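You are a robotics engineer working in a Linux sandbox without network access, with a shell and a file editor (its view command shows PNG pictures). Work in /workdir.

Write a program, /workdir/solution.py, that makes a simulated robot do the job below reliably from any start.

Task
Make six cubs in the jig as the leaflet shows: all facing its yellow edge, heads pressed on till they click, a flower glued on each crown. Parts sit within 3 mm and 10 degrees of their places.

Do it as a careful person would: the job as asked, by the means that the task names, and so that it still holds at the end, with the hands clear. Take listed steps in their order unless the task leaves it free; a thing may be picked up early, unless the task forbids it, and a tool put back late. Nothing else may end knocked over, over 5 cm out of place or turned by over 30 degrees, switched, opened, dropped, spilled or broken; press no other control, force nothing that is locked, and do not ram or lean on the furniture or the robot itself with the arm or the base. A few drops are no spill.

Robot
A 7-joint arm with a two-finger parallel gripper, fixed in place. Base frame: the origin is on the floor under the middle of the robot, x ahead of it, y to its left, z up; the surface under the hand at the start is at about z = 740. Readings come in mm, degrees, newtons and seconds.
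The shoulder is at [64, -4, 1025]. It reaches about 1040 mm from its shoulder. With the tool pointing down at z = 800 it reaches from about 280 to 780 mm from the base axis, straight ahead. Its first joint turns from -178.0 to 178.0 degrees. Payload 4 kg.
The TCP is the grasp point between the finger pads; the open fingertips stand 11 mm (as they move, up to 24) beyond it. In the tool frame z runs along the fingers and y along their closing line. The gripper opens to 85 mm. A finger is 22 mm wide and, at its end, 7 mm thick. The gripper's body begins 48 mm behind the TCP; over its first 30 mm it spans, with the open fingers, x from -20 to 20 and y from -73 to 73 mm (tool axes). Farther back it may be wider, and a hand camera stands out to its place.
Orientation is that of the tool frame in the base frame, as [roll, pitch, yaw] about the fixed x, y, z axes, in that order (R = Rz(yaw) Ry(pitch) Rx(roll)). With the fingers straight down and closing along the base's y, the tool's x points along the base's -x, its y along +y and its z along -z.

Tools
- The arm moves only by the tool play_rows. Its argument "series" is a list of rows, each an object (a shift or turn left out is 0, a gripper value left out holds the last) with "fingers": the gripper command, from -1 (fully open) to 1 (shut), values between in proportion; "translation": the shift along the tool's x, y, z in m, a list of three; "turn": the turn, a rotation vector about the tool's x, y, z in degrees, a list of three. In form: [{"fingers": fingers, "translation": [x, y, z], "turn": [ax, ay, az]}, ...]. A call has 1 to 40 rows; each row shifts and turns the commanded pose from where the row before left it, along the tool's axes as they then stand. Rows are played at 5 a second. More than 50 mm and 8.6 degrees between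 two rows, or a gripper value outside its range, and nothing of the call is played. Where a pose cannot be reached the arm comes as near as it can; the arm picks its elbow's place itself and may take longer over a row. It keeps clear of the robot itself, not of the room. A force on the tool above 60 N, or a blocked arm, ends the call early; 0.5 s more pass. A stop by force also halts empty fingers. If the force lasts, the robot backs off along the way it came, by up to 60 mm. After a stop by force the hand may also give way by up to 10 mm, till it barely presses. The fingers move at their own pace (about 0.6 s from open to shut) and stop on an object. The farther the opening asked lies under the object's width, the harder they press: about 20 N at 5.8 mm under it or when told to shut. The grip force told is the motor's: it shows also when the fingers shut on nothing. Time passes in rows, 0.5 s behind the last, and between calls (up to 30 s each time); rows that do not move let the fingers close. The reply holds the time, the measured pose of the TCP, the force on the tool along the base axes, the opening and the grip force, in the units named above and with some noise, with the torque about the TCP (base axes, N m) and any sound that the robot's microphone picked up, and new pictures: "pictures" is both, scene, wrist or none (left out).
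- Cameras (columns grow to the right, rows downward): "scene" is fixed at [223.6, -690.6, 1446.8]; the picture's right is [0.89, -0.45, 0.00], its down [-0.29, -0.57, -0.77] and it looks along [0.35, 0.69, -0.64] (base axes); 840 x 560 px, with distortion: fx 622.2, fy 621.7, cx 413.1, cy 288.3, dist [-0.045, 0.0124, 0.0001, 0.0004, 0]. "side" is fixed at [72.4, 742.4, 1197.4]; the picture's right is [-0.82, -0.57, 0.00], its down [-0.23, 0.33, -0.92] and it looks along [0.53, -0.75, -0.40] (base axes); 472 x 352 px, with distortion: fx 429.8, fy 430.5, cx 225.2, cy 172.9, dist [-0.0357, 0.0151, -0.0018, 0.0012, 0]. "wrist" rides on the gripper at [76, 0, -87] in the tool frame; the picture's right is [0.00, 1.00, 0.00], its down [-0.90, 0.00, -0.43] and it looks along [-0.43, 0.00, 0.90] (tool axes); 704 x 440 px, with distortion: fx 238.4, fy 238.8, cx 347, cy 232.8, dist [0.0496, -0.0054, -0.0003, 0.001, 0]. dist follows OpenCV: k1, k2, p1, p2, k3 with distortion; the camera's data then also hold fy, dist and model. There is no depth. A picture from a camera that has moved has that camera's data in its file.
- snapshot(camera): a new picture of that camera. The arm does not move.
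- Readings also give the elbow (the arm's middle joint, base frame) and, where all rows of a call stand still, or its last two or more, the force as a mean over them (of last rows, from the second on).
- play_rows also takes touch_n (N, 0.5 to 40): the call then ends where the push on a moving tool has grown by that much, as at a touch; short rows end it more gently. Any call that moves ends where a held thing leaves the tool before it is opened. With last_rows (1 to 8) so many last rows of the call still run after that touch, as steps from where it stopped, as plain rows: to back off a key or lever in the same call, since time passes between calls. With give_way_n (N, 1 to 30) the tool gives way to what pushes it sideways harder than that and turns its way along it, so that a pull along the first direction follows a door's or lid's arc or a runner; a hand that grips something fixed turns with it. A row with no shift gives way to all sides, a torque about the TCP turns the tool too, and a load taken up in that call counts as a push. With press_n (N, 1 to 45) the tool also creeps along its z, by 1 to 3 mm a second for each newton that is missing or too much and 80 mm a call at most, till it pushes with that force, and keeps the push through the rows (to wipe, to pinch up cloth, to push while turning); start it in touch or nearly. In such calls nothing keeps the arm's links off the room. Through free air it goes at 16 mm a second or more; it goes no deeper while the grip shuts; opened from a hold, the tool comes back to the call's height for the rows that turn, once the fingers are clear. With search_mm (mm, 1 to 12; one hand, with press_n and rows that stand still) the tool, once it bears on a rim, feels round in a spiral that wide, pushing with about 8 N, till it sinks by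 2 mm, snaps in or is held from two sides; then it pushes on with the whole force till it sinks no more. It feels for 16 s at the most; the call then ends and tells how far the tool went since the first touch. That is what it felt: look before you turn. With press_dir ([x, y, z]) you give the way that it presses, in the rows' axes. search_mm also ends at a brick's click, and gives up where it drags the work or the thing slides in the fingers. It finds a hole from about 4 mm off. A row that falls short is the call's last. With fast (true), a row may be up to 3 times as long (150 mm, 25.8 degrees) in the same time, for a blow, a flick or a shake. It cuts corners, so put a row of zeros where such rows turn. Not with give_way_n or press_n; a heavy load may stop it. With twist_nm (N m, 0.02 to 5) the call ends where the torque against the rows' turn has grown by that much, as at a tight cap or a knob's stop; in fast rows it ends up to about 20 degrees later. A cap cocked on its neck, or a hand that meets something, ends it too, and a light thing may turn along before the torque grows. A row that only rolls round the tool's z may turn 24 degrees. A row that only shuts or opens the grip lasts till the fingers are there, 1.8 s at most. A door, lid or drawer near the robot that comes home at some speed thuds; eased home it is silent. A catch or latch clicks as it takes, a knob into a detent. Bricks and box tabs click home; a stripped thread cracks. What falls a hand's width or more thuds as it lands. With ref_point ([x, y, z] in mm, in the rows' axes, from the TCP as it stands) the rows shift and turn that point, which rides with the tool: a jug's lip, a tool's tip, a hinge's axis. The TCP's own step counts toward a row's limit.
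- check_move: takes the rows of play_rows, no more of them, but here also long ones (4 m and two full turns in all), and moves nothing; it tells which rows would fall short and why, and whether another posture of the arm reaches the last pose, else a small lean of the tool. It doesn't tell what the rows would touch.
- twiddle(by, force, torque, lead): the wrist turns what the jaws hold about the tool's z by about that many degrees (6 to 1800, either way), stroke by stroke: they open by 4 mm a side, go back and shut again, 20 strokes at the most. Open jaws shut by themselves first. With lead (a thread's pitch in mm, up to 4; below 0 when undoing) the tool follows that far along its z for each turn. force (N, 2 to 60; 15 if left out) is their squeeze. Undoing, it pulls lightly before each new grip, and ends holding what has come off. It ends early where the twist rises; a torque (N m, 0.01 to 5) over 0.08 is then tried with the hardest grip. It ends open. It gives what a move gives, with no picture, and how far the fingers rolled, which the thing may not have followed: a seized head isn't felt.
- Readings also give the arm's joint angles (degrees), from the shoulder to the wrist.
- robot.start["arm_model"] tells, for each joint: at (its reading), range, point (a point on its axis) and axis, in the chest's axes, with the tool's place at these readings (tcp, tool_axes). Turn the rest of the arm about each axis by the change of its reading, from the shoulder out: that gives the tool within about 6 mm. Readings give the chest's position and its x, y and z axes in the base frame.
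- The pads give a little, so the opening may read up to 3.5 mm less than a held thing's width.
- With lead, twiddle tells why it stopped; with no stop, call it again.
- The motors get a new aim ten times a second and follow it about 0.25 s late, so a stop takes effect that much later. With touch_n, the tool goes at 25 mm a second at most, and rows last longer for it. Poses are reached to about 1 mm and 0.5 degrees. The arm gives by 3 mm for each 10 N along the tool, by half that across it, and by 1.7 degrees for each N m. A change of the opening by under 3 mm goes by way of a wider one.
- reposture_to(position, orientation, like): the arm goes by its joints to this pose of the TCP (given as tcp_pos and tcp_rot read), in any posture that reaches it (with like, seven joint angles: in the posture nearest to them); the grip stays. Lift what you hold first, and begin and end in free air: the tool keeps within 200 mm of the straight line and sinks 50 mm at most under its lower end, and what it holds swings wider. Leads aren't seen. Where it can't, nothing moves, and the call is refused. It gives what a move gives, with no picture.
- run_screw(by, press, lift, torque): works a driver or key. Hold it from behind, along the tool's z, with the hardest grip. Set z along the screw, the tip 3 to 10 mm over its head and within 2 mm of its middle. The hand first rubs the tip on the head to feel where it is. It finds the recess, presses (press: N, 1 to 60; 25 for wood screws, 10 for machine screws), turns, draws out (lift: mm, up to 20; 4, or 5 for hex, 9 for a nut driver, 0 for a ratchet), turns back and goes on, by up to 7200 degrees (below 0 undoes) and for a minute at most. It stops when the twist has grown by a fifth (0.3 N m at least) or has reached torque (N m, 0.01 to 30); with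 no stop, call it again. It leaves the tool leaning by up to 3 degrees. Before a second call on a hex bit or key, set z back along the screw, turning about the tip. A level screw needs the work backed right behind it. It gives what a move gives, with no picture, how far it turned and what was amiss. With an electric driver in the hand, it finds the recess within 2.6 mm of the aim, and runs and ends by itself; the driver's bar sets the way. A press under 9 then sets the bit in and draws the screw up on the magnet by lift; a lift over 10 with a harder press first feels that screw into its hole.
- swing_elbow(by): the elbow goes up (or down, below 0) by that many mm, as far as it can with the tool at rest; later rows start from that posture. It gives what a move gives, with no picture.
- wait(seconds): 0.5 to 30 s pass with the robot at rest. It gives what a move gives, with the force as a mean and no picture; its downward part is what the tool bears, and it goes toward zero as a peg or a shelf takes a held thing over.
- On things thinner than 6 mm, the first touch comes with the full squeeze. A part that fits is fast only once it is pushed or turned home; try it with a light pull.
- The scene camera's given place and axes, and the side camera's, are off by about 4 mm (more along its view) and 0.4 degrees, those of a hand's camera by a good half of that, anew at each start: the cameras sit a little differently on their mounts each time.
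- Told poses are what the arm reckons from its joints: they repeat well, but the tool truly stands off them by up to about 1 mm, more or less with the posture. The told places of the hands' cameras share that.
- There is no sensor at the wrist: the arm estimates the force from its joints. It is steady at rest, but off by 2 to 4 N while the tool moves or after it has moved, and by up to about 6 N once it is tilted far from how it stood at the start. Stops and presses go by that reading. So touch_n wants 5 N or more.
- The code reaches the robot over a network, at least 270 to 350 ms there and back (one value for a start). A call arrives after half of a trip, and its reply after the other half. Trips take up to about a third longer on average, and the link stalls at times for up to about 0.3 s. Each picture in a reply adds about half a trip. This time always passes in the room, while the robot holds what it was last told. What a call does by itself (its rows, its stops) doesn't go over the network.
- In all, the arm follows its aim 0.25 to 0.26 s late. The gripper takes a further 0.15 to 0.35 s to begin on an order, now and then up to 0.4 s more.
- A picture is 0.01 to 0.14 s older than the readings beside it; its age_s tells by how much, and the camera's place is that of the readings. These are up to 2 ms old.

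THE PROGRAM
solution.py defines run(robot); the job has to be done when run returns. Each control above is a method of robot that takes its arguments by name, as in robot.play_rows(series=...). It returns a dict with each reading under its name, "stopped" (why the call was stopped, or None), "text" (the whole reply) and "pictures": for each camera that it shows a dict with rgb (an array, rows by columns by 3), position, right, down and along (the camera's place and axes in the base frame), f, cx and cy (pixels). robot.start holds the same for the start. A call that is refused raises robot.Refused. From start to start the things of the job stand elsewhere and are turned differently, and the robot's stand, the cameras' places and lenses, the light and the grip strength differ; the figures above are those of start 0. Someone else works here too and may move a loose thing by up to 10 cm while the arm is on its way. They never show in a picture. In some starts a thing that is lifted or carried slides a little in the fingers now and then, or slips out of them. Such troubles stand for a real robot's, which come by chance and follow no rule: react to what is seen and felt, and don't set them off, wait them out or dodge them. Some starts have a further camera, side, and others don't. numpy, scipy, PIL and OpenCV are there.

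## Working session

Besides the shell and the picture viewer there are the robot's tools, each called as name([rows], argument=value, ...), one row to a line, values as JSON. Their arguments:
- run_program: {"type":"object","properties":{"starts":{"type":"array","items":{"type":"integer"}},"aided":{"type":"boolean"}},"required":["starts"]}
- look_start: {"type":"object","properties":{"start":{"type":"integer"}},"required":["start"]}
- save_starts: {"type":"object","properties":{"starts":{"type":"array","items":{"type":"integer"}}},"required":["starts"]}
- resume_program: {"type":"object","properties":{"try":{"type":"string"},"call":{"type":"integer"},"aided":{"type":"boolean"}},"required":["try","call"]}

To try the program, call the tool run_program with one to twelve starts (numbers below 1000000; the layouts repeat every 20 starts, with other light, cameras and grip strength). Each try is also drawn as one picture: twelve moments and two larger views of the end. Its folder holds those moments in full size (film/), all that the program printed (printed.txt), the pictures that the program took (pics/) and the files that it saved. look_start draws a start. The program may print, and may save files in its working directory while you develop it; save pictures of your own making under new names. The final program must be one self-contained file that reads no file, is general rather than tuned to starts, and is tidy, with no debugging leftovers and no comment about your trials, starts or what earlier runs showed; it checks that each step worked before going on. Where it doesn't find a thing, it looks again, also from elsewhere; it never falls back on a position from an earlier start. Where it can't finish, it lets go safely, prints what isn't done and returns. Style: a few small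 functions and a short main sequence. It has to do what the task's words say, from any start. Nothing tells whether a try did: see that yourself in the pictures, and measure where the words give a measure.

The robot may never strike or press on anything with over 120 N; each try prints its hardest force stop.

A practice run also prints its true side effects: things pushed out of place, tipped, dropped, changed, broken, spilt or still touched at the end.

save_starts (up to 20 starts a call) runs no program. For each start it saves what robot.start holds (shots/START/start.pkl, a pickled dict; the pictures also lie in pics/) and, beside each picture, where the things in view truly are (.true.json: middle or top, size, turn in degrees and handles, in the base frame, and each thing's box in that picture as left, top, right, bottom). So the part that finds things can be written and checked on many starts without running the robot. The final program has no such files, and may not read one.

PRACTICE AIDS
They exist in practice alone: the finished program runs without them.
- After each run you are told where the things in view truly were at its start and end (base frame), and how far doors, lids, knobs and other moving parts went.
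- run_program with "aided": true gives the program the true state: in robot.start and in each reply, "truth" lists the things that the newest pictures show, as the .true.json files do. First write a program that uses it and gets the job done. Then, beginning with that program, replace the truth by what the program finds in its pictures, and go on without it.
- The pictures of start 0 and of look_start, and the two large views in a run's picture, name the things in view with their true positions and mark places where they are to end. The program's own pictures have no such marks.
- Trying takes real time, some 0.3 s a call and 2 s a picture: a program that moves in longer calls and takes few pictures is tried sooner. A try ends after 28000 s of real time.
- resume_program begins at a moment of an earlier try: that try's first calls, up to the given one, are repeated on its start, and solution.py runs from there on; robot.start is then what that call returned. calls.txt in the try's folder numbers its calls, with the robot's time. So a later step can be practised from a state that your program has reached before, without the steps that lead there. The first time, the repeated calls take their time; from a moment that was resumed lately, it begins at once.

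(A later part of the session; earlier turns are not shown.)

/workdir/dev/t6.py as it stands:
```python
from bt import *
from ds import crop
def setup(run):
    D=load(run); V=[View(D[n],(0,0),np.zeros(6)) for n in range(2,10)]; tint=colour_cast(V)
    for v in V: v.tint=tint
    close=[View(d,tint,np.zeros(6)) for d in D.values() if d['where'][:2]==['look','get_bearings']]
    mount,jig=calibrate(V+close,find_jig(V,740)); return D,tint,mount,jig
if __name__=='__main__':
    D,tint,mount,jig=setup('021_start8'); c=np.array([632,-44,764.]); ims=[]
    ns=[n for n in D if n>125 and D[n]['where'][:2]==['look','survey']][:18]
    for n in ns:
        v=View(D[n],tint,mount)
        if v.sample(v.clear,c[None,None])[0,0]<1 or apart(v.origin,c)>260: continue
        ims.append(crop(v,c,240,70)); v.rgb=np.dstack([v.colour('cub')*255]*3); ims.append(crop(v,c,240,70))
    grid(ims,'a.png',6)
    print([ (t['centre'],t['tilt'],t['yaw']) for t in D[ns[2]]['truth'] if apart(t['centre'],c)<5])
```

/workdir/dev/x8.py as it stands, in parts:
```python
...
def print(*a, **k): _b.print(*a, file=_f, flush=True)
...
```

run_program(starts=[200,201,202,203,204,205,206,207,208,209,210,211])

```text
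start 200: the program ran to its end; ended at 1376 s after 466 calls; force stops 0; side effects: none; picture: runs/044_start200/film.png
truly, at the start (base frame, mm): large cub body middle [703.0, 250.0, 759.0], turned -179.0 degrees; large flower middle [729.0, -33.0, 748.0], turned 48.0 degrees; large cub body middle [806.0, 329.0, 755.0], turned 12.0 degrees; large flower middle [789.0, 209.0, 744.0], turned -137.0 degrees; large cub body middle [547.0, 348.0, 755.0], turned -67.0 degrees; large flower middle [839.0, 104.0, 744.0], turned 167.0 degrees; large cub body middle [530.0, 422.0, 755.0], turned -16.0 degrees; large flower middle [448.0, 151.0, 744.0], turned -120.0 degrees; large cub body middle [610.0, 178.0, 755.0], turned 19.0 degrees; large flower middle [785.0, 273.0, 744.0], turned 130.0 degrees; large cub body middle [514.0, 92.0, 755.0], turned -94.0 degrees; large flower middle [417.0, -120.0, 744.0], turned 51.0 degrees; large cub head middle [493.0, -100.0, 754.0], turned -122.0 degrees; large cub head middle [645.0, -414.0, 754.0], turned -38.0 degrees; large cub head middle [710.0, -146.0, 758.0], turned 49.0 degrees; large cub head middle [620.0, -189.0, 758.0], turned 56.0 degrees
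truly, at the end (base frame, mm): large cub body middle [655.0, 39.0, 769.0], turned -90.0 degrees; large flower middle [657.0, 105.0, 809.0], turned 54.0 degrees; large cub body middle [593.0, 104.0, 769.0], turned -90.0 degrees; large flower middle [594.0, 39.0, 809.0], turned -90.0 degrees; large cub body middle [656.0, 104.0, 769.0], turned -90.0 degrees; large flower middle [656.0, -24.0, 809.0], turned -162.0 degrees; large cub body middle [594.0, 39.0, 769.0], turned -90.0 degrees; large flower middle [594.0, -24.0, 809.0], turned -162.0 degrees; large cub body middle [593.0, -23.0, 769.0], turned -90.0 degrees; large flower middle [656.0, 40.0, 809.0], turned 54.0 degrees; large cub body middle [655.0, -25.0, 769.0], turned -90.0 degrees; large flower middle [594.0, 104.0, 809.0], turned 54.0 degrees; large cub head middle [654.0, 39.0, 791.0], turned -90.0 degrees; large cub head middle [593.0, 39.0, 791.0], turned -88.0 degrees; large cub head middle [592.0, 104.0, 791.0], turned -90.0 degrees; large cub head middle [654.0, -25.0, 791.0], turned -91.0 degrees

start 201: the program ran to its end; ended at 659 s after 236 calls; force stops 0; side effects: none; picture: runs/044_start201/film.png
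truly, at the start (base frame, mm): large cub body middle [807.0, 148.0, 755.0], turned 54.0 degrees; large flower middle [714.0, -148.0, 748.0], turned -82.0 degrees; large cub body middle [719.0, 60.0, 755.0], turned 48.0 degrees; large cub body middle [664.0, 294.0, 755.0], turned 42.0 degrees; large flower middle [734.0, 118.0, 744.0], turned -62.0 degrees; large cub body middle [484.0, 56.0, 755.0], turned -142.0 degrees; large flower middle [786.0, 50.0, 744.0], turned 10.0 degrees; large cub body middle [547.0, 200.0, 759.0], turned 178.0 degrees; large flower middle [646.0, -120.0, 744.0], turned 14.0 degrees; large cub body middle [438.0, 122.0, 755.0], turned 51.0 degrees; large flower middle [791.0, -115.0, 744.0], turned -170.0 degrees; large cub head middle [388.0, -427.0, 754.0], turned 51.0 degrees; large cub head middle [781.0, -482.0, 754.0], turned 47.0 degrees; large cub head middle [517.0, -564.0, 754.0], turned -94.0 degrees; large cub head middle [548.0, -432.0, 758.0], turned 106.0 degrees; large cub head middle [649.0, -412.0, 758.0], turned -160.0 degrees
truly, at the end (base frame, mm): large cub body middle [543.0, -110.0, 769.0], turned -91.0 degrees; large flower middle [714.0, -148.0, 748.0], turned -82.0 degrees; large cub body middle [606.0, -46.0, 769.0], turned -91.0 degrees; large cub body middle [606.0, -111.0, 769.0], turned -91.0 degrees; large flower middle [734.0, 118.0, 744.0], turned -62.0 degrees; large cub body middle [543.0, -175.0, 769.0], turned -90.0 degrees; large flower middle [786.0, 50.0, 744.0], turned 10.0 degrees; large cub body middle [605.0, -174.0, 769.0], turned -91.0 degrees; large flower middle [646.0, -120.0, 744.0], turned 14.0 degrees; large cub body middle [420.0, -61.0, 755.0], turned 172.0 degrees; large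 flower middle [791.0, -115.0, 744.0], turned -170.0 degrees; large cub head middle [542.0, -110.0, 791.0], turned -91.0 degrees; large cub head middle [543.0, -175.0, 791.0], turned -90.0 degrees; large cub head middle [517.0, -564.0, 754.0], turned -94.0 degrees; large cub head middle [548.0, -432.0, 758.0], turned 106.0 degrees; large cub head middle [649.0, -412.0, 758.0], turned -160.0 degrees
Stopped: the spot is not clear. Not done: head 3, head 4, head 5, head 6, flower 1, flower 2, flower 3, flower 4, flower 5, flower 6

start 202: the program ran to its end; ended at 1376 s after 471 calls; force stops 0; side effects: none; picture: runs/044_start202/film.png
truly, at the start (base frame, mm): large cub body middle [716.0, 315.0, 755.0], turned -99.0 degrees; large flower middle [646.0, -29.0, 744.0], turned -81.0 degrees; large cub body middle [487.0, 239.0, 755.0], turned 114.0 degrees; large flower middle [648.0, -84.0, 744.0], turned 145.0 degrees; large cub body middle [604.0, 301.0, 759.0], turned -126.0 degrees; large flower middle [417.0, 7.0, 744.0], turned 56.0 degrees; large cub body middle [433.0, 270.0, 755.0], turned -42.0 degrees; large flower middle [694.0, 29.0, 748.0], turned 90.0 degrees; large cub body middle [481.0, 137.0, 755.0], turned 139.0 degrees; large flower middle [783.0, 58.0, 744.0], turned -175.0 degrees; large cub body middle [725.0, 158.0, 755.0], turned 179.0 degrees; large flower middle [485.0, -90.0, 744.0], turned -51.0 degrees; large cub head middle [420.0, -151.0, 754.0], turned -169.0 degrees; large cub head middle [471.0, -280.0, 754.0], turned -43.0 degrees; large cub head middle [491.0, -460.0, 754.0], turned 0.0 degrees; large cub head middle [608.0, -235.0, 758.0], turned 103.0 degrees
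truly, at the end (base frame, mm): large cub body middle [605.0, 53.0, 769.0], turned -90.0 degrees; large flower middle [606.0, -74.0, 809.0], turned -161.0 degrees; large cub body middle [605.0, -73.0, 769.0], turned -90.0 degrees; large flower middle [544.0, -74.0, 809.0], turned 125.0 degrees; large cub body middle [604.0, -10.0, 769.0], turned -90.0 degrees; large flower middle [605.0, -10.0, 809.0], turned 55.0 degrees; large cub body middle [543.0, 53.0, 769.0], turned -89.0 degrees; large flower middle [544.0, 54.0, 809.0], turned 54.0 degrees; large cub body middle [543.0, -75.0, 769.0], turned -89.0 degrees; large flower middle [605.0, 55.0, 809.0], turned -90.0 degrees; large cub body middle [543.0, -10.0, 769.0], turned -88.0 degrees; large flower middle [544.0, -10.0, 809.0], turned -18.0 degrees; large cub head middle [604.0, 53.0, 791.0], turned -90.0 degrees; large cub head middle [542.0, 53.0, 791.0], turned -89.0 degrees; large cub head middle [542.0, -75.0, 791.0], turned -91.0 degrees; large cub head middle [605.0, -73.0, 791.0], turned -90.0 degrees

start 203: the program ran to its end; ended at 1311 s after 462 calls; force stops 0; side effects: none; picture: runs/044_start203/film.png
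truly, at the start (base frame, mm): large cub body middle [549.0, 292.0, 759.0], turned -32.0 degrees; large flower middle [738.0, 225.0, 744.0], turned -31.0 degrees; large cub body middle [763.0, 294.0, 755.0], turned -112.0 degrees; large flower middle [651.0, 66.0, 744.0], turned -132.0 degrees; large cub body middle [386.0, 416.0, 755.0], turned 164.0 degrees; large flower middle [448.0, -46.0, 744.0], turned -158.0 degrees; large cub body middle [652.0, 302.0, 759.0], turned 3.0 degrees; large flower middle [550.0, 164.0, 744.0], turned -160.0 degrees; large cub body middle [591.0, 445.0, 755.0], turned -118.0 degrees; large flower middle [363.0, 96.0, 744.0], turned -27.0 degrees; large cub body middle [662.0, 367.0, 759.0], turned -86.0 degrees; large flower middle [417.0, -5.0, 744.0], turned 102.0 degrees; large cub head middle [620.0, -227.0, 758.0], turned 68.0 degrees; large cub head middle [405.0, -254.0, 754.0], turned 83.0 degrees; large cub head middle [608.0, -377.0, 754.0], turned 9.0 degrees; large cub head middle [669.0, -292.0, 758.0], turned 164.0 degrees
truly, at the end (base frame, mm): large cub body middle [543.0, 40.0, 769.0], turned -89.0 degrees; large flower middle [605.0, 104.0, 809.0], turned -18.0 degrees; large cub body middle [605.0, 39.0, 769.0], turned -91.0 degrees; large flower middle [544.0, 40.0, 809.0], turned -163.0 degrees; large cub body middle [543.0, 103.0, 769.0], turned -90.0 degrees; large flower middle [544.0, -23.0, 809.0], turned -162.0 degrees; large cub body middle [605.0, -25.0, 769.0], turned -90.0 degrees; large flower middle [545.0, 103.0, 809.0], turned 126.0 degrees; large cub body middle [543.0, -25.0, 769.0], turned -90.0 degrees; large flower middle [605.0, 40.0, 809.0], turned -18.0 degrees; large cub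 body middle [605.0, 103.0, 769.0], turned -90.0 degrees; large flower middle [606.0, -25.0, 809.0], turned 125.0 degrees; large cub head middle [604.0, 103.0, 791.0], turned -90.0 degrees; large cub head middle [542.0, -25.0, 791.0], turned -89.0 degrees; large cub head middle [542.0, 40.0, 791.0], turned -89.0 degrees; large cub head middle [604.0, 39.0, 791.0], turned -91.0 degrees

start 204: the program ran to its end; ended at 1311 s after 463 calls; force stops 0; side effects: none; picture: runs/044_start204/film.png
truly, at the start (base frame, mm): large cub body middle [767.0, 139.0, 755.0], turned -148.0 degrees; large flower middle [458.0, 103.0, 744.0], turned -167.0 degrees; large cub body middle [401.0, -86.0, 755.0], turned -36.0 degrees; large flower middle [459.0, -285.0, 744.0], turned -122.0 degrees; large cub body middle [559.0, 221.0, 759.0], turned -24.0 degrees; large flower middle [735.0, -107.0, 748.0], turned 60.0 degrees; large cub body middle [664.0, 324.0, 755.0], turned 144.0 degrees; large flower middle [455.0, -89.0, 744.0], turned -164.0 degrees; large cub body middle [469.0, 24.0, 755.0], turned 160.0 degrees; large flower middle [779.0, -435.0, 744.0], turned -2.0 degrees; large cub body middle [584.0, 108.0, 759.0], turned -165.0 degrees; large flower middle [742.0, 62.0, 744.0], turned 3.0 degrees; large cub head middle [400.0, -312.0, 754.0], turned -146.0 degrees; large cub head middle [635.0, -366.0, 758.0], turned 132.0 degrees; large cub head middle [676.0, -512.0, 754.0], turned -71.0 degrees; large cub head middle [642.0, -304.0, 758.0], turned -86.0 degrees
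truly, at the end (base frame, mm): large cub body middle [543.0, -175.0, 769.0], turned -90.0 degrees; large flower middle [545.0, -175.0, 809.0], turned -163.0 degrees; large cub body middle [605.0, -45.0, 769.0], turned -90.0 degrees; large flower middle [606.0, -46.0, 809.0], turned -90.0 degrees; large cub body middle [543.0, -46.0, 769.0], turned -90.0 degrees; large flower middle [544.0, -46.0, 809.0], turned 55.0 degrees; large cub body middle [605.0, -173.0, 769.0], turned -90.0 degrees; large flower middle [606.0, -111.0, 809.0], turned -162.0 degrees; large cub body middle [543.0, -111.0, 769.0], turned -90.0 degrees; large flower middle [606.0, -174.0, 809.0], turned -90.0 degrees; large cub body middle [605.0, -111.0, 769.0], turned -90.0 degrees; large flower middle [545.0, -111.0, 809.0], turned -18.0 degrees; large cub head middle [604.0, -173.0, 791.0], turned -90.0 degrees; large cub head middle [604.0, -111.0, 791.0], turned -90.0 degrees; large cub head middle [543.0, -46.0, 791.0], turned -90.0 degrees; large cub head middle [604.0, -45.0, 791.0], turned -90.0 degrees

start 205: the program ran to its end; ended at 1295 s after 450 calls; force stops 0; side effects: none; picture: runs/044_start205/film.png
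truly, at the start (base frame, mm): large cub body middle [470.0, 279.0, 755.0], turned -51.0 degrees; large flower middle [791.0, 251.0, 744.0], turned -78.0 degrees; large cub body middle [456.0, 165.0, 755.0], turned -96.0 degrees; large flower middle [650.0, 120.0, 744.0], turned 7.0 degrees; large cub body middle [752.0, 391.0, 755.0], turned -13.0 degrees; large flower middle [511.0, 218.0, 744.0], turned -55.0 degrees; large cub body middle [609.0, 224.0, 755.0], turned 152.0 degrees; large flower middle [658.0, -28.0, 744.0], turned -54.0 degrees; large cub body middle [611.0, 377.0, 759.0], turned 145.0 degrees; large flower middle [720.0, 174.0, 748.0], turned 13.0 degrees; large cub body middle [775.0, 470.0, 755.0], turned 174.0 degrees; large flower middle [687.0, 221.0, 744.0], turned 52.0 degrees; large cub head middle [551.0, -361.0, 754.0], turned 142.0 degrees; large cub head middle [612.0, -192.0, 758.0], turned 17.0 degrees; large cub head middle [547.0, -106.0, 758.0], turned 39.0 degrees; large cub head middle [624.0, -376.0, 754.0], turned -11.0 degrees
truly, at the end (base frame, mm): large cub body middle [606.0, 90.0, 769.0], turned -90.0 degrees; large flower middle [606.0, 90.0, 809.0], turned -163.0 degrees; large cub body middle [606.0, 154.0, 769.0], turned -90.0 degrees; large flower middle [544.0, 26.0, 809.0], turned -18.0 degrees; large cub body middle [543.0, 90.0, 769.0], turned -91.0 degrees; large flower middle [546.0, 154.0, 809.0], turned -161.0 degrees; large cub body middle [543.0, 26.0, 769.0], turned -89.0 degrees; large flower middle [606.0, 26.0, 809.0], turned -18.0 degrees; large cub body middle [544.0, 154.0, 769.0], turned -90.0 degrees; large flower middle [544.0, 89.0, 809.0], turned -18.0 degrees; large cub body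 middle [606.0, 26.0, 769.0], turned -91.0 degrees; large flower middle [606.0, 154.0, 809.0], turned 125.0 degrees; large cub head middle [543.0, 90.0, 791.0], turned -91.0 degrees; large cub head middle [605.0, 154.0, 791.0], turned -91.0 degrees; large cub head middle [605.0, 90.0, 791.0], turned -90.0 degrees; large cub head middle [543.0, 154.0, 791.0], turned -91.0 degrees

start 206: the program ran to its end; ended at 1439 s after 510 calls; force stops 0; side effects: none; picture: runs/044_start206/film.png
truly, at the start (base frame, mm): large cub body middle [454.0, 52.0, 755.0], turned 165.0 degrees; large flower middle [445.0, 180.0, 744.0], turned 136.0 degrees; large cub body middle [383.0, 387.0, 755.0], turned 148.0 degrees; large flower middle [398.0, 93.0, 744.0], turned -148.0 degrees; large cub body middle [761.0, 322.0, 755.0], turned -168.0 degrees; large flower middle [781.0, 27.0, 744.0], turned 15.0 degrees; large cub body middle [363.0, 197.0, 755.0], turned -129.0 degrees; large flower middle [692.0, -22.0, 748.0], turned 160.0 degrees; large cub body middle [656.0, 255.0, 759.0], turned 50.0 degrees; large flower middle [649.0, 166.0, 744.0], turned -99.0 degrees; large cub body middle [743.0, 374.0, 755.0], turned -67.0 degrees; large flower middle [741.0, 228.0, 744.0], turned -173.0 degrees; large cub head middle [483.0, -356.0, 754.0], turned -81.0 degrees; large cub head middle [665.0, -159.0, 758.0], turned -69.0 degrees; large cub head middle [579.0, -144.0, 758.0], turned -137.0 degrees; large cub head middle [653.0, -225.0, 758.0], turned 83.0 degrees
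truly, at the end (base frame, mm): large cub body middle [605.0, -23.0, 769.0], turned -90.0 degrees; large flower middle [544.0, 40.0, 809.0], turned 126.0 degrees; large cub body middle [606.0, 39.0, 769.0], turned -90.0 degrees; large flower middle [606.0, -24.0, 809.0], turned -162.0 degrees; large cub body middle [543.0, -23.0, 769.0], turned -90.0 degrees; large flower middle [606.0, 39.0, 809.0], turned -91.0 degrees; large cub body middle [543.0, 40.0, 769.0], turned -91.0 degrees; large flower middle [606.0, 104.0, 809.0], turned 126.0 degrees; large cub body middle [544.0, 104.0, 769.0], turned -90.0 degrees; large flower middle [544.0, -24.0, 809.0], turned -89.0 degrees; large cub body middle [606.0, 104.0, 769.0], turned -89.0 degrees; large flower middle [544.0, 105.0, 809.0], turned -162.0 degrees; large cub head middle [542.0, -23.0, 791.0], turned -90.0 degrees; large cub head middle [605.0, 39.0, 791.0], turned -90.0 degrees; large cub head middle [605.0, 104.0, 791.0], turned -89.0 degrees; large cub head middle [543.0, 104.0, 791.0], turned -90.0 degrees

start 207: the program ran to its end; ended at 1465 s after 519 calls; force stops 0; side effects: none; picture: runs/044_start207/film.png
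truly, at the start (base frame, mm): large cub body middle [562.0, 494.0, 755.0], turned 10.0 degrees; large flower middle [363.0, 113.0, 744.0], turned -29.0 degrees; large cub body middle [656.0, 294.0, 759.0], turned 62.0 degrees; large flower middle [656.0, 169.0, 744.0], turned -43.0 degrees; large cub body middle [725.0, 280.0, 755.0], turned -128.0 degrees; large flower middle [735.0, 97.0, 748.0], turned 103.0 degrees; large cub body middle [446.0, 132.0, 755.0], turned 12.0 degrees; large flower middle [512.0, 171.0, 744.0], turned 110.0 degrees; large cub body middle [363.0, 252.0, 755.0], turned 150.0 degrees; large flower middle [759.0, 204.0, 744.0], turned 7.0 degrees; large cub body middle [492.0, 420.0, 755.0], turned 108.0 degrees; large flower middle [671.0, -398.0, 744.0], turned 113.0 degrees; large cub head middle [411.0, -304.0, 754.0], turned 125.0 degrees; large cub head middle [744.0, -284.0, 754.0], turned 156.0 degrees; large cub head middle [356.0, -171.0, 754.0], turned 136.0 degrees; large cub head middle [658.0, -210.0, 758.0], turned -1.0 degrees
truly, at the end (base frame, mm): large cub body middle [605.0, -23.0, 769.0], turned -90.0 degrees; large flower middle [606.0, 104.0, 809.0], turned -17.0 degrees; large cub body middle [605.0, 39.0, 769.0], turned -91.0 degrees; large flower middle [543.0, 103.0, 809.0], turned -18.0 degrees; large cub body middle [605.0, 103.0, 769.0], turned -90.0 degrees; large flower middle [606.0, 40.0, 809.0], turned 126.0 degrees; large cub body middle [543.0, 41.0, 769.0], turned -90.0 degrees; large flower middle [607.0, -23.0, 809.0], turned -162.0 degrees; large cub body middle [543.0, 103.0, 769.0], turned -90.0 degrees; large flower middle [545.0, 41.0, 809.0], turned -18.0 degrees; large cub body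 middle [543.0, -25.0, 769.0], turned -90.0 degrees; large flower middle [543.0, -24.0, 809.0], turned -162.0 degrees; large cub head middle [604.0, 103.0, 791.0], turned -90.0 degrees; large cub head middle [542.0, 103.0, 791.0], turned -90.0 degrees; large cub head middle [543.0, 41.0, 791.0], turned -90.0 degrees; large cub head middle [605.0, -23.0, 791.0], turned -91.0 degrees

start 208: the program ran to its end; ended at 1300 s after 457 calls; force stops 0; side effects: none; picture: runs/044_start208/film.png
truly, at the start (base frame, mm): large cub body middle [525.0, 261.0, 759.0], turned 110.0 degrees; large flower middle [647.0, -29.0, 744.0], turned 9.0 degrees; large cub body middle [677.0, 170.0, 755.0], turned 131.0 degrees; large flower middle [661.0, -94.0, 744.0], turned -84.0 degrees; large cub body middle [660.0, 398.0, 755.0], turned -174.0 degrees; large flower middle [428.0, -15.0, 744.0], turned 174.0 degrees; large cub body middle [612.0, 145.0, 755.0], turned 163.0 degrees; large flower middle [488.0, -22.0, 744.0], turned -75.0 degrees; large cub body middle [463.0, 247.0, 759.0], turned 116.0 degrees; large flower middle [767.0, 168.0, 744.0], turned -149.0 degrees; large cub body middle [609.0, 409.0, 755.0], turned -80.0 degrees; large flower middle [788.0, -107.0, 744.0], turned -164.0 degrees; large cub head middle [396.0, -327.0, 754.0], turned -35.0 degrees; large cub head middle [815.0, -338.0, 754.0], turned -91.0 degrees; large cub head middle [662.0, -188.0, 758.0], turned -134.0 degrees; large cub head middle [407.0, -126.0, 754.0], turned 75.0 degrees
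truly, at the end (base frame, mm): large cub body middle [605.0, -74.0, 769.0], turned -89.0 degrees; large flower middle [544.0, 54.0, 809.0], turned -18.0 degrees; large cub body middle [543.0, 53.0, 769.0], turned -90.0 degrees; large flower middle [544.0, -10.0, 809.0], turned -90.0 degrees; large cub body middle [544.0, -10.0, 769.0], turned -91.0 degrees; large flower middle [606.0, 54.0, 809.0], turned -162.0 degrees; large cub body middle [543.0, -75.0, 769.0], turned -90.0 degrees; large flower middle [606.0, -74.0, 809.0], turned -90.0 degrees; large cub body middle [606.0, -11.0, 769.0], turned -90.0 degrees; large flower middle [545.0, -74.0, 809.0], turned -90.0 degrees; large cub body middle [605.0, 54.0, 769.0], turned -90.0 degrees; large flower middle [607.0, -10.0, 809.0], turned 126.0 degrees; large cub head middle [604.0, -74.0, 791.0], turned -89.0 degrees; large cub head middle [543.0, -10.0, 791.0], turned -91.0 degrees; large cub head middle [605.0, -11.0, 791.0], turned -90.0 degrees; large cub head middle [604.0, 54.0, 791.0], turned -90.0 degrees

start 209: the program ran to its end; ended at 1455 s after 521 calls; force stops 0; side effects: none; picture: runs/044_start209/film.png
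truly, at the start (base frame, mm): large cub body middle [715.0, 274.0, 755.0], turned -117.0 degrees; large flower middle [717.0, -18.0, 748.0], turned -60.0 degrees; large cub body middle [593.0, 29.0, 755.0], turned 135.0 degrees; large flower middle [746.0, 59.0, 744.0], turned -35.0 degrees; large cub body middle [743.0, 116.0, 755.0], turned -54.0 degrees; large flower middle [737.0, -175.0, 748.0], turned -113.0 degrees; large cub body middle [646.0, 301.0, 755.0], turned -38.0 degrees; large flower middle [646.0, -54.0, 744.0], turned 171.0 degrees; large cub body middle [438.0, 161.0, 755.0], turned 72.0 degrees; large flower middle [481.0, -142.0, 744.0], turned -4.0 degrees; large cub body middle [520.0, 26.0, 755.0], turned -162.0 degrees; large flower middle [791.0, -67.0, 744.0], turned 72.0 degrees; large cub head middle [585.0, -342.0, 758.0], turned 115.0 degrees; large cub head middle [430.0, -497.0, 754.0], turned 16.0 degrees; large cub head middle [398.0, -140.0, 754.0], turned -73.0 degrees; large cub head middle [670.0, -348.0, 758.0], turned -32.0 degrees
truly, at the end (base frame, mm): large cub body middle [604.0, -46.0, 769.0], turned -90.0 degrees; large flower middle [606.0, -46.0, 809.0], turned -91.0 degrees; large cub body middle [543.0, -174.0, 769.0], turned -91.0 degrees; large flower middle [545.0, -111.0, 809.0], turned -19.0 degrees; large cub body middle [605.0, -109.0, 769.0], turned -90.0 degrees; large flower middle [543.0, -174.0, 809.0], turned -91.0 degrees; large cub body middle [543.0, -46.0, 769.0], turned -91.0 degrees; large flower middle [606.0, -174.0, 809.0], turned -163.0 degrees; large cub body middle [604.0, -173.0, 769.0], turned -90.0 degrees; large flower middle [606.0, -109.0, 809.0], turned -18.0 degrees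; large cub body middle [543.0, -111.0, 769.0], turned -90.0 degrees; large flower middle [544.0, -46.0, 809.0], turned 127.0 degrees; large cub head middle [604.0, -46.0, 791.0], turned -90.0 degrees; large cub head middle [604.0, -173.0, 791.0], turned -91.0 degrees; large cub head middle [543.0, -111.0, 791.0], turned -91.0 degrees; large cub head middle [604.0, -109.0, 791.0], turned -90.0 degrees

start 210: the program ran to its end; ended at 1471 s after 498 calls; force stops 0; side effects: none; picture: runs/044_start210/film.png
truly, at the start (base frame, mm): large cub body middle [470.0, 553.0, 755.0], turned -38.0 degrees; large flower middle [647.0, 87.0, 744.0], turned -13.0 degrees; large cub body middle [546.0, 548.0, 755.0], turned 76.0 degrees; large flower middle [648.0, 32.0, 744.0], turned 99.0 degrees; large cub body middle [631.0, 325.0, 759.0], turned 91.0 degrees; large flower middle [614.0, 269.0, 744.0], turned 50.0 degrees; large cub body middle [743.0, 362.0, 755.0], turned 93.0 degrees; large flower middle [783.0, 291.0, 744.0], turned -19.0 degrees; large cub body middle [636.0, 433.0, 759.0], turned 74.0 degrees; large flower middle [783.0, 114.0, 744.0], turned 22.0 degrees; large cub body middle [436.0, 118.0, 755.0], turned -170.0 degrees; large flower middle [859.0, -148.0, 744.0], turned 163.0 degrees; large cub head middle [358.0, -35.0, 754.0], turned -35.0 degrees; large cub head middle [542.0, -284.0, 754.0], turned 72.0 degrees; large cub head middle [564.0, -128.0, 758.0], turned -82.0 degrees; large cub head middle [649.0, -45.0, 758.0], turned 12.0 degrees
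truly, at the end (base frame, mm): large cub body middle [543.0, 140.0, 769.0], turned -90.0 degrees; large flower middle [544.0, 76.0, 809.0], turned -18.0 degrees; large cub body middle [543.0, 204.0, 769.0], turned -91.0 degrees; large flower middle [607.0, 140.0, 809.0], turned 125.0 degrees; large cub body middle [605.0, 205.0, 769.0], turned -90.0 degrees; large flower middle [606.0, 203.0, 809.0], turned -19.0 degrees; large cub body middle [606.0, 140.0, 769.0], turned -90.0 degrees; large flower middle [544.0, 204.0, 809.0], turned -90.0 degrees; large cub body middle [605.0, 75.0, 769.0], turned -90.0 degrees; large flower middle [605.0, 76.0, 809.0], turned 55.0 degrees; large cub body middle [543.0, 76.0, 769.0], turned -89.0 degrees; large flower middle [544.0, 140.0, 809.0], turned -162.0 degrees; large cub head middle [542.0, 76.0, 791.0], turned -90.0 degrees; large cub head middle [543.0, 204.0, 791.0], turned -90.0 degrees; large cub head middle [605.0, 140.0, 791.0], turned -90.0 degrees; large cub head middle [604.0, 205.0, 791.0], turned -91.0 degrees

start 211: the program ran to its end; ended at 1560 s after 561 calls; force stops 0; side effects: none; picture: runs/044_start211/film.png
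truly, at the start (base frame, mm): large cub body middle [641.0, 330.0, 755.0], turned -86.0 degrees; large flower middle [736.0, 118.0, 744.0], turned 166.0 degrees; large cub body middle [452.0, -44.0, 755.0], turned 58.0 degrees; large flower middle [728.0, -109.0, 748.0], turned -77.0 degrees; large cub body middle [737.0, 212.0, 755.0], turned 58.0 degrees; large flower middle [787.0, -73.0, 744.0], turned 97.0 degrees; large cub body middle [404.0, 136.0, 755.0], turned 90.0 degrees; large cub body middle [468.0, 164.0, 755.0], turned 164.0 degrees; large flower middle [673.0, -229.0, 744.0], turned -105.0 degrees; large cub body middle [495.0, 23.0, 755.0], turned 15.0 degrees; large flower middle [789.0, 70.0, 744.0], turned 84.0 degrees; large cub head middle [672.0, -351.0, 758.0], turned -152.0 degrees; large cub head middle [554.0, -314.0, 758.0], turned -136.0 degrees; large cub head middle [752.0, -453.0, 754.0], turned -120.0 degrees; large cub head middle [383.0, -305.0, 754.0], turned 49.0 degrees; large cub head middle [470.0, -459.0, 754.0], turned -84.0 degrees
truly, at the end (base frame, mm): large cub body middle [605.0, -175.0, 769.0], turned -91.0 degrees; large flower middle [605.0, -110.0, 809.0], turned 127.0 degrees; large cub body middle [605.0, -46.0, 769.0], turned -89.0 degrees; large flower middle [544.0, -174.0, 809.0], turned -91.0 degrees; large cub body middle [543.0, -46.0, 769.0], turned -90.0 degrees; large flower middle [544.0, -46.0, 809.0], turned 54.0 degrees; large cub body middle [605.0, -111.0, 769.0], turned -90.0 degrees; large flower middle [606.0, -47.0, 809.0], turned 53.0 degrees; large cub body middle [543.0, -110.0, 769.0], turned -89.0 degrees; large flower middle [606.0, -175.0, 809.0], turned -17.0 degrees;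 large cub body middle [543.0, -174.0, 769.0], turned -90.0 degrees; large flower middle [544.0, -111.0, 809.0], turned -18.0 degrees; large cub head middle [542.0, -110.0, 791.0], turned -89.0 degrees; large cub head middle [543.0, -174.0, 791.0], turned -90.0 degrees; large cub head middle [604.0, -111.0, 791.0], turned -90.0 degrees; large cub head middle [605.0, -46.0, 791.0], turned -89.0 degrees
```

```bash
cd /workdir/runs/044_start201; cat printed.txt; head -3 calls.txt | cut -c1-200; wc -l calls.txt; cd /workdir/dev; python cl.py 044_start201 20 200; cat f.sh
```

```text
Stopped: the spot is not clear. Not done: head 3, head 4, head 5, head 6, flower 1, flower 2, flower 3, flower 4, flower 5, flower 6
1 10.1 s reposture_to
2 12.4 s play_rows
3 15.7 s play_rows
236 calls.txt
54 [359. -38. 911.] -6 10 | 55 [418. -45. 843.] -4 0 | 61 [ 542. -109.  827.] -60 1 | 66 [ 542. -109.  842.] -59 0 | 67 [376. 105. 910.] 16 10 | 69 [435. 123. 842.] 28 0 | 79 [378. 107. 911.] 16 10 | 81 [423.  59. 911.] 8 10 | 82 [481.  66. 843.] 27 0 | 88 [542. -46. 829.] -114 0 | 93 [545. -47. 844.] -116 0 | 94 [489. 177. 910.] 20 10 | 96 [546. 198. 843.] 22 0 | 101 [ 604. -175.  828.] 114 0 | 106 [ 606. -174.  841.] 121 0 | 107 [607. 271. 911.] 24 10 | 108 [663. 295. 843.] 24 0 | 114 [ 606. -109.  828.] -108 0 | 119 [ 605. -109.  839.] -108 0 | 120 [658.  56. 911.] 5 10 | 121 [717.  61. 844.] 24 0 | 127 [606. -45. 828.] -114 0 | 132 [607. -45. 841.] -115 0 | 133 [ 378. -449. 1001.] 0 0 | 134 [ 379. -224. 1000.] 0 0 | 135 [ 379.    1. 1000.] 0 0 | 136 [ 379.  226. 1000.] 0 0 | 138 [380. 451. 999.] 0 0 | 139 [ 641.  450. 1000.] 0 28 | 140 [639. 225. 999.] 0 28 | 141 [ 639.   -0. 1000.] 0 28 | 142 [ 638. -225. 1000.] 0 28 | 143 [ 638. -450. 1000.] 0 28 | 145 [ 610. -328.  971.] -28 10 | 146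 [ 757. -474.  897.] -32 30 | 147 [ 728. -481.  817.] -1 45 | 156 [400. -94. 800.] 62 45 | 158 [360. -52. 911.] -8 10 | 159 [418. -58. 826.] -75 0 | 164 [ 542. -176.  834.] 90 0 | 169 [ 542. -179.  842.] 90 3 | 170 [ 343. -384.  911.] -48 10 | 171 [ 385. -425.  826.] -129 0 | 177 [ 543. -110.  834.] 90 0 | 181 [ 542. -114.  842.] 90 3 | 185 [ 349. -134.  911.] -21 10 | 186 [ 406. -156.  827.] 49 0 | 191 [543. -45. 835.] 90 0 | 280 [416. -59. 831.] -8 4 | #!/bin/bash
awk -v a=$2 -v b=$3 '/^[0-9]+ t/{n=$1} n>=a&&n<=b' /workdir/runs/$1/dbg.txt | sed -E 's/np.float64//g; s/np\.//g; s/array//g; s/ q \[[^]]*\]//; s/ +/ /g; s/<add_next//; s/\[ /[/g; s/\.( |\])/\1/g' | cut -c1-${4:-170}
```

View /workdir/runs/044_start201/film.png

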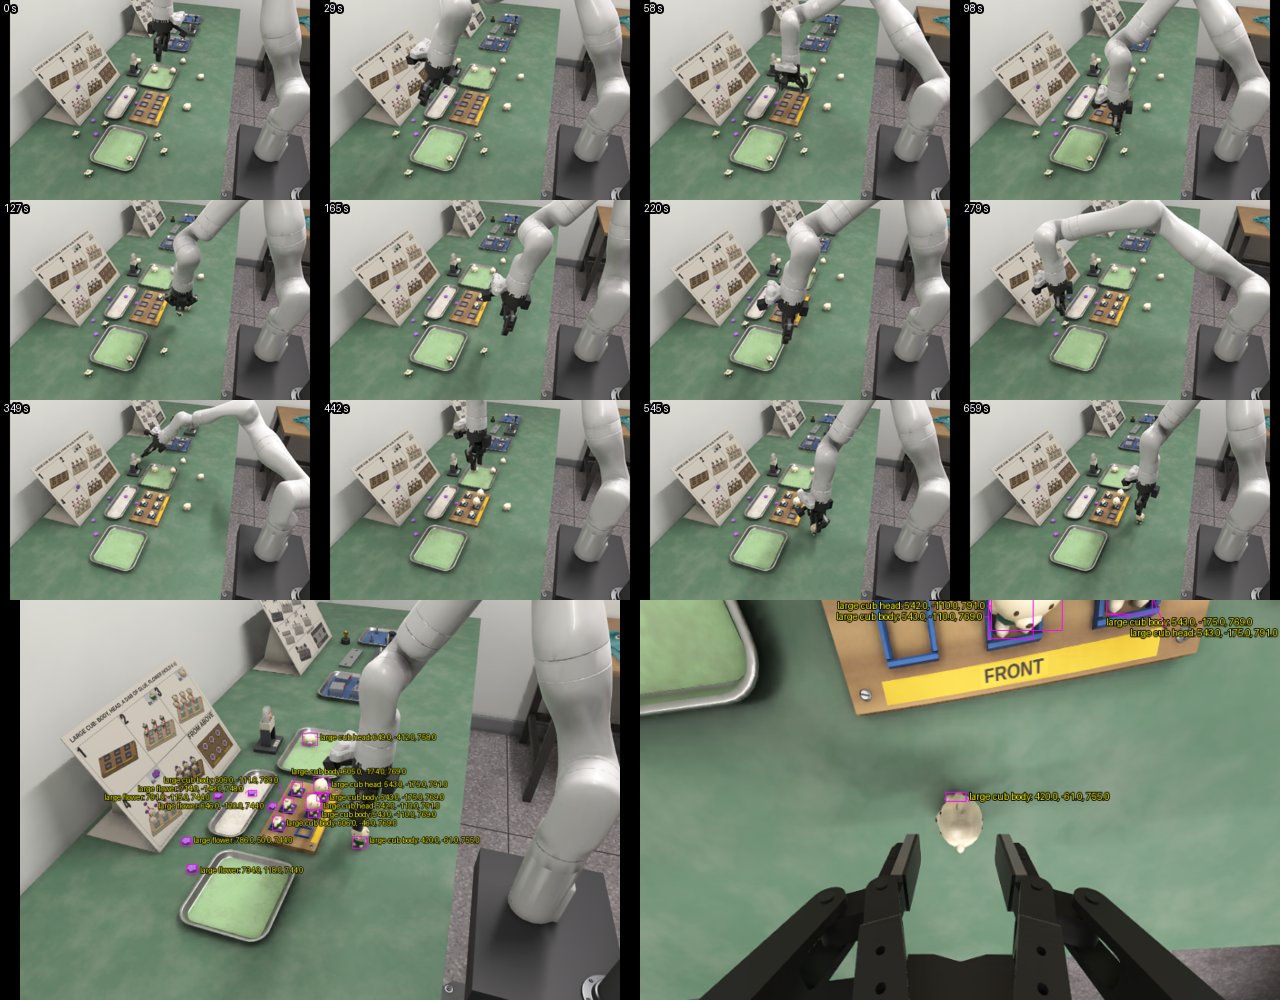

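```bash
cd /workdir/runs/044_start201; sed -n 150,200p calls.txt | tr '\n' ';'; ls; ls pics | tail -12; cat pics/191_wrist.json | head -c 900
```

```text
150 451.4 s play_rows;151 453.5 s play_rows;152 455.4 s play_rows;153 456.9 s play_rows;154 460.0 s play_rows;155 461.4 s play_rows;156 463.6 s play_rows;157 464.9 s play_rows;158 466.3 s wait;159 468.1 s play_rows;160 471.9 s play_rows;161 474.9 s play_rows;162 476.3 s wait;163 478.1 s play_rows;164 480.6 s play_rows;165 483.6 s play_rows;166 484.9 s wait;167 486.7 s play_rows;168 490.4 s play_rows;169 493.4 s play_rows;170 494.8 s wait;171 496.5 s play_rows;172 500.7 s play_rows;173 503.7 s play_rows;174 505.0 s wait;175 506.8 s play_rows;176 511.7 s play_rows;177 514.7 s play_rows;178 516.1 s wait;179 517.8 s play_rows;180 521.0 s play_rows;181 524.0 s play_rows;182 525.3 s wait;183 527.0 s play_rows;184 530.9 s play_rows;185 533.9 s play_rows;186 535.2 s wait;187 536.9 s play_rows;188 542.0 s play_rows;189 545.1 s play_rows;190 546.4 s wait;191 548.2 s play_rows;192 551.9 s play_rows;193 554.9 s play_rows;194 556.2 s wait;195 557.9 s play_rows;196 562.2 s play_rows;197 565.2 s play_rows;198 566.5 s wait;199 568.2 s play_rows;200 573.1 s play_rows;calls.txt
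film
film.png
pics
printed.txt
solution.py
177_wrist.json
177_wrist.png
181_wrist.json
181_wrist.png
185_wrist.json
185_wrist.png
186_wrist.json
186_wrist.png
191_wrist.json
191_wrist.png
280_wrist.json
280_wrist.png
{"position": [544.0, 30.9, 922.1], "right": [1.0, -0.0067, -0.0028], "down": [-0.0049, -0.9024, 0.4308], "along": [-0.0054, -0.4308, -0.9024], "f": 238.4, "cx": 347.0, "cy": 232.8, "fy": 238.8, "dist": [0.0496, -0.0054, -0.0003, 0.001, 0], "model": "radial", "age_s": 0.048}
```

```bash
cat > /workdir/solution.py <<'E'
def run(robot):
    print({k: v for k, v in robot.start.items() if k not in ("pictures", "arm_model", "truth", "chest axes", "chest position", "text")})
    for t in robot.start.get("truth", []):
        if abs(t["centre"][0]-543) < 20 and abs(t["centre"][1]+46) < 20: print(t["name"], t["centre"], t["tilt"], t["yaw"])
E
cd /workdir/runs/044_start201; python - <<'E'
import cv2,numpy as np
a=[cv2.imread(f'pics/{n}_wrist.png') for n in (177,191)]
cv2.imwrite('/workdir/dev/a.png',np.hstack([cv2.resize(x[100:400,200:500],None,fx=2,fy=2) for x in a]))
E
```

```text
(no output)
```

resume_program(try="044_start201", call=156)

```text
start 201: the program ran to its end; ended at 464 s after 0 calls; force stops 0; side effects: cub head is still touched; picture: runs/045_start201/film.png
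truly, at the start (base frame, mm): large cub body middle [807.0, 148.0, 755.0], turned 54.0 degrees; large flower middle [714.0, -148.0, 748.0], turned -82.0 degrees; large cub body middle [719.0, 60.0, 755.0], turned 48.0 degrees; large cub body middle [664.0, 294.0, 755.0], turned 42.0 degrees; large flower middle [734.0, 118.0, 744.0], turned -62.0 degrees; large cub body middle [484.0, 56.0, 755.0], turned -142.0 degrees; large flower middle [786.0, 50.0, 744.0], turned 10.0 degrees; large cub body middle [547.0, 200.0, 759.0], turned 178.0 degrees; large flower middle [646.0, -120.0, 744.0], turned 14.0 degrees; large cub body middle [438.0, 122.0, 755.0], turned 51.0 degrees; large flower middle [791.0, -115.0, 744.0], turned -170.0 degrees; large cub head middle [388.0, -427.0, 754.0], turned 51.0 degrees; large cub head middle [781.0, -482.0, 754.0], turned 47.0 degrees; large cub head middle [517.0, -564.0, 754.0], turned -94.0 degrees; large cub head middle [548.0, -432.0, 758.0], turned 106.0 degrees; large cub head middle [649.0, -412.0, 758.0], turned -160.0 degrees
truly, at the end (base frame, mm): large cub body middle [543.0, -110.0, 769.0], turned -91.0 degrees; large flower middle [714.0, -148.0, 748.0], turned -82.0 degrees; large cub body middle [606.0, -46.0, 769.0], turned -91.0 degrees; large cub body middle [606.0, -111.0, 769.0], turned -91.0 degrees; large flower middle [734.0, 118.0, 744.0], turned -62.0 degrees; large cub body middle [543.0, -175.0, 769.0], turned -90.0 degrees; large flower middle [786.0, 50.0, 744.0], turned 10.0 degrees; large cub body middle [605.0, -174.0, 769.0], turned -91.0 degrees; large flower middle [646.0, -120.0, 744.0], turned 14.0 degrees; large cub body middle [544.0, -45.0, 769.0], turned -90.0 degrees; large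 flower middle [791.0, -115.0, 744.0], turned -170.0 degrees; large cub head middle [542.0, -110.0, 791.0], turned -91.0 degrees; large cub head middle [543.0, -175.0, 791.0], turned -90.0 degrees; large cub head middle [517.0, -564.0, 754.0], turned -94.0 degrees; large cub head middle [548.0, -432.0, 758.0], turned 106.0 degrees; large cub head middle [649.0, -412.0, 758.0], turned -160.0 degrees
{'stopped': None, 'time_s': 463.6, 'tcp_pos': [542.9, -47.7, 805.1], 'tcp_rot': [180.0, -4.1, 90.0], 'wrist_force': [-0.2, -0.2, 7.1], 'wrist_torque': [-0.25, 0.2, 0.23], 'width': 34.7, 'gripper_force': 32.4, 'joint angles': [-23.8, 43.7, -24.7, 95.7, 18.0, 45.2, 82.4], 'elbow': [322.1, -122.0, 1330.9], "joints allow a turn about the tool's z of": [320.0, -130.0]}
```

resume_program(try="044_start201", call=157)

```text
start 201: the program ran to its end; ended at 465 s after 0 calls; force stops 0; side effects: cub head is still touched; picture: runs/046_start201/film.png
truly, at the start (base frame, mm): large cub body middle [807.0, 148.0, 755.0], turned 54.0 degrees; large flower middle [714.0, -148.0, 748.0], turned -82.0 degrees; large cub body middle [719.0, 60.0, 755.0], turned 48.0 degrees; large cub body middle [664.0, 294.0, 755.0], turned 42.0 degrees; large flower middle [734.0, 118.0, 744.0], turned -62.0 degrees; large cub body middle [484.0, 56.0, 755.0], turned -142.0 degrees; large flower middle [786.0, 50.0, 744.0], turned 10.0 degrees; large cub body middle [547.0, 200.0, 759.0], turned 178.0 degrees; large flower middle [646.0, -120.0, 744.0], turned 14.0 degrees; large cub body middle [438.0, 122.0, 755.0], turned 51.0 degrees; large flower middle [791.0, -115.0, 744.0], turned -170.0 degrees; large cub head middle [388.0, -427.0, 754.0], turned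 51.0 degrees; large cub head middle [781.0, -482.0, 754.0], turned 47.0 degrees; large cub head middle [517.0, -564.0, 754.0], turned -94.0 degrees; large cub head middle [548.0, -432.0, 758.0], turned 106.0 degrees; large cub head middle [649.0, -412.0, 758.0], turned -160.0 degrees
truly, at the end (base frame, mm): large cub body middle [543.0, -110.0, 769.0], turned -91.0 degrees; large flower middle [714.0, -148.0, 748.0], turned -82.0 degrees; large cub body middle [606.0, -46.0, 769.0], turned -91.0 degrees; large cub body middle [606.0, -111.0, 769.0], turned -91.0 degrees; large flower middle [734.0, 118.0, 744.0], turned -62.0 degrees; large cub body middle [543.0, -175.0, 769.0], turned -90.0 degrees; large flower middle [786.0, 50.0, 744.0], turned 10.0 degrees; large cub body middle [605.0, -174.0, 769.0], turned -91.0 degrees; large flower middle [646.0, -120.0, 744.0], turned 14.0 degrees; large cub body middle [544.0, -45.0, 769.0], turned -90.0 degrees; large flower middle [791.0, -115.0, 744.0], turned -170.0 degrees; large cub head middle [542.0, -110.0, 791.0], turned -91.0 degrees; large cub head middle [543.0, -175.0, 791.0], turned -90.0 degrees; large cub head middle [517.0, -564.0, 754.0], turned -94.0 degrees; large cub head middle [548.0, -432.0, 758.0], turned 106.0 degrees; large cub head middle [649.0, -412.0, 758.0], turned -160.0 degrees
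{'stopped': None, 'time_s': 464.9, 'tcp_pos': [543.1, -47.2, 804.4], 'tcp_rot': [-179.9, -4.1, 90.1], 'wrist_force': [-2.0, -0.9, 13.8], 'wrist_torque': [-0.09, 0.31, 0.2], 'width': 34.7, 'gripper_force': 32.4, 'joint angles': [-23.6, 43.8, -24.6, 95.6, 18.0, 45.2, 82.3], 'elbow': [323.1, -122.0, 1329.9], "joints allow a turn about the tool's z of": [320.0, -130.0]}
```

resume_program(try="044_start201", call=155)

```text
start 201: the program ran to its end; ended at 462 s after 0 calls; force stops 0; side effects: cub head is still touched; picture: runs/047_start201/film.png
truly, at the start (base frame, mm): large cub body middle [807.0, 148.0, 755.0], turned 54.0 degrees; large flower middle [714.0, -148.0, 748.0], turned -82.0 degrees; large cub body middle [719.0, 60.0, 755.0], turned 48.0 degrees; large cub body middle [664.0, 294.0, 755.0], turned 42.0 degrees; large flower middle [734.0, 118.0, 744.0], turned -62.0 degrees; large cub body middle [484.0, 56.0, 755.0], turned -142.0 degrees; large flower middle [786.0, 50.0, 744.0], turned 10.0 degrees; large cub body middle [547.0, 200.0, 759.0], turned 178.0 degrees; large flower middle [646.0, -120.0, 744.0], turned 14.0 degrees; large cub body middle [438.0, 122.0, 755.0], turned 51.0 degrees; large flower middle [791.0, -115.0, 744.0], turned -170.0 degrees; large cub head middle [388.0, -427.0, 754.0], turned 51.0 degrees; large cub head middle [781.0, -482.0, 754.0], turned 47.0 degrees; large cub head middle [517.0, -564.0, 754.0], turned -94.0 degrees; large cub head middle [548.0, -432.0, 758.0], turned 106.0 degrees; large cub head middle [649.0, -412.0, 758.0], turned -160.0 degrees
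truly, at the end (base frame, mm): large cub body middle [543.0, -110.0, 769.0], turned -91.0 degrees; large flower middle [714.0, -148.0, 748.0], turned -82.0 degrees; large cub body middle [606.0, -46.0, 769.0], turned -91.0 degrees; large cub body middle [606.0, -111.0, 769.0], turned -91.0 degrees; large flower middle [734.0, 118.0, 744.0], turned -62.0 degrees; large cub body middle [543.0, -175.0, 769.0], turned -90.0 degrees; large flower middle [786.0, 50.0, 744.0], turned 10.0 degrees; large cub body middle [605.0, -174.0, 769.0], turned -91.0 degrees; large flower middle [646.0, -120.0, 744.0], turned 14.0 degrees; large cub body middle [543.0, -46.0, 769.0], turned -88.0 degrees; large flower middle [791.0, -115.0, 744.0], turned -170.0 degrees; large cub head middle [542.0, -110.0, 791.0], turned -91.0 degrees; large cub head middle [543.0, -175.0, 791.0], turned -90.0 degrees; large cub head middle [517.0, -564.0, 754.0], turned -94.0 degrees; large cub head middle [548.0, -432.0, 758.0], turned 106.0 degrees; large cub head middle [649.0, -412.0, 758.0], turned -160.0 degrees
{'stopped': None, 'time_s': 461.4, 'tcp_pos': [543.6, -47.1, 819.5], 'tcp_rot': [180.0, -4.3, 90.1], 'wrist_force': [0.6, 0.7, 0.3], 'wrist_torque': [-0.13, 0.18, 0.07], 'width': 34.7, 'gripper_force': 32.3, 'joint angles': [-24.3, 42.5, -25.4, 94.9, 17.2, 47.2, 83.0], 'elbow': [315.1, -121.0, 1336.9], "joints allow a turn about the tool's z of": [320.0, -130.0]}
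```

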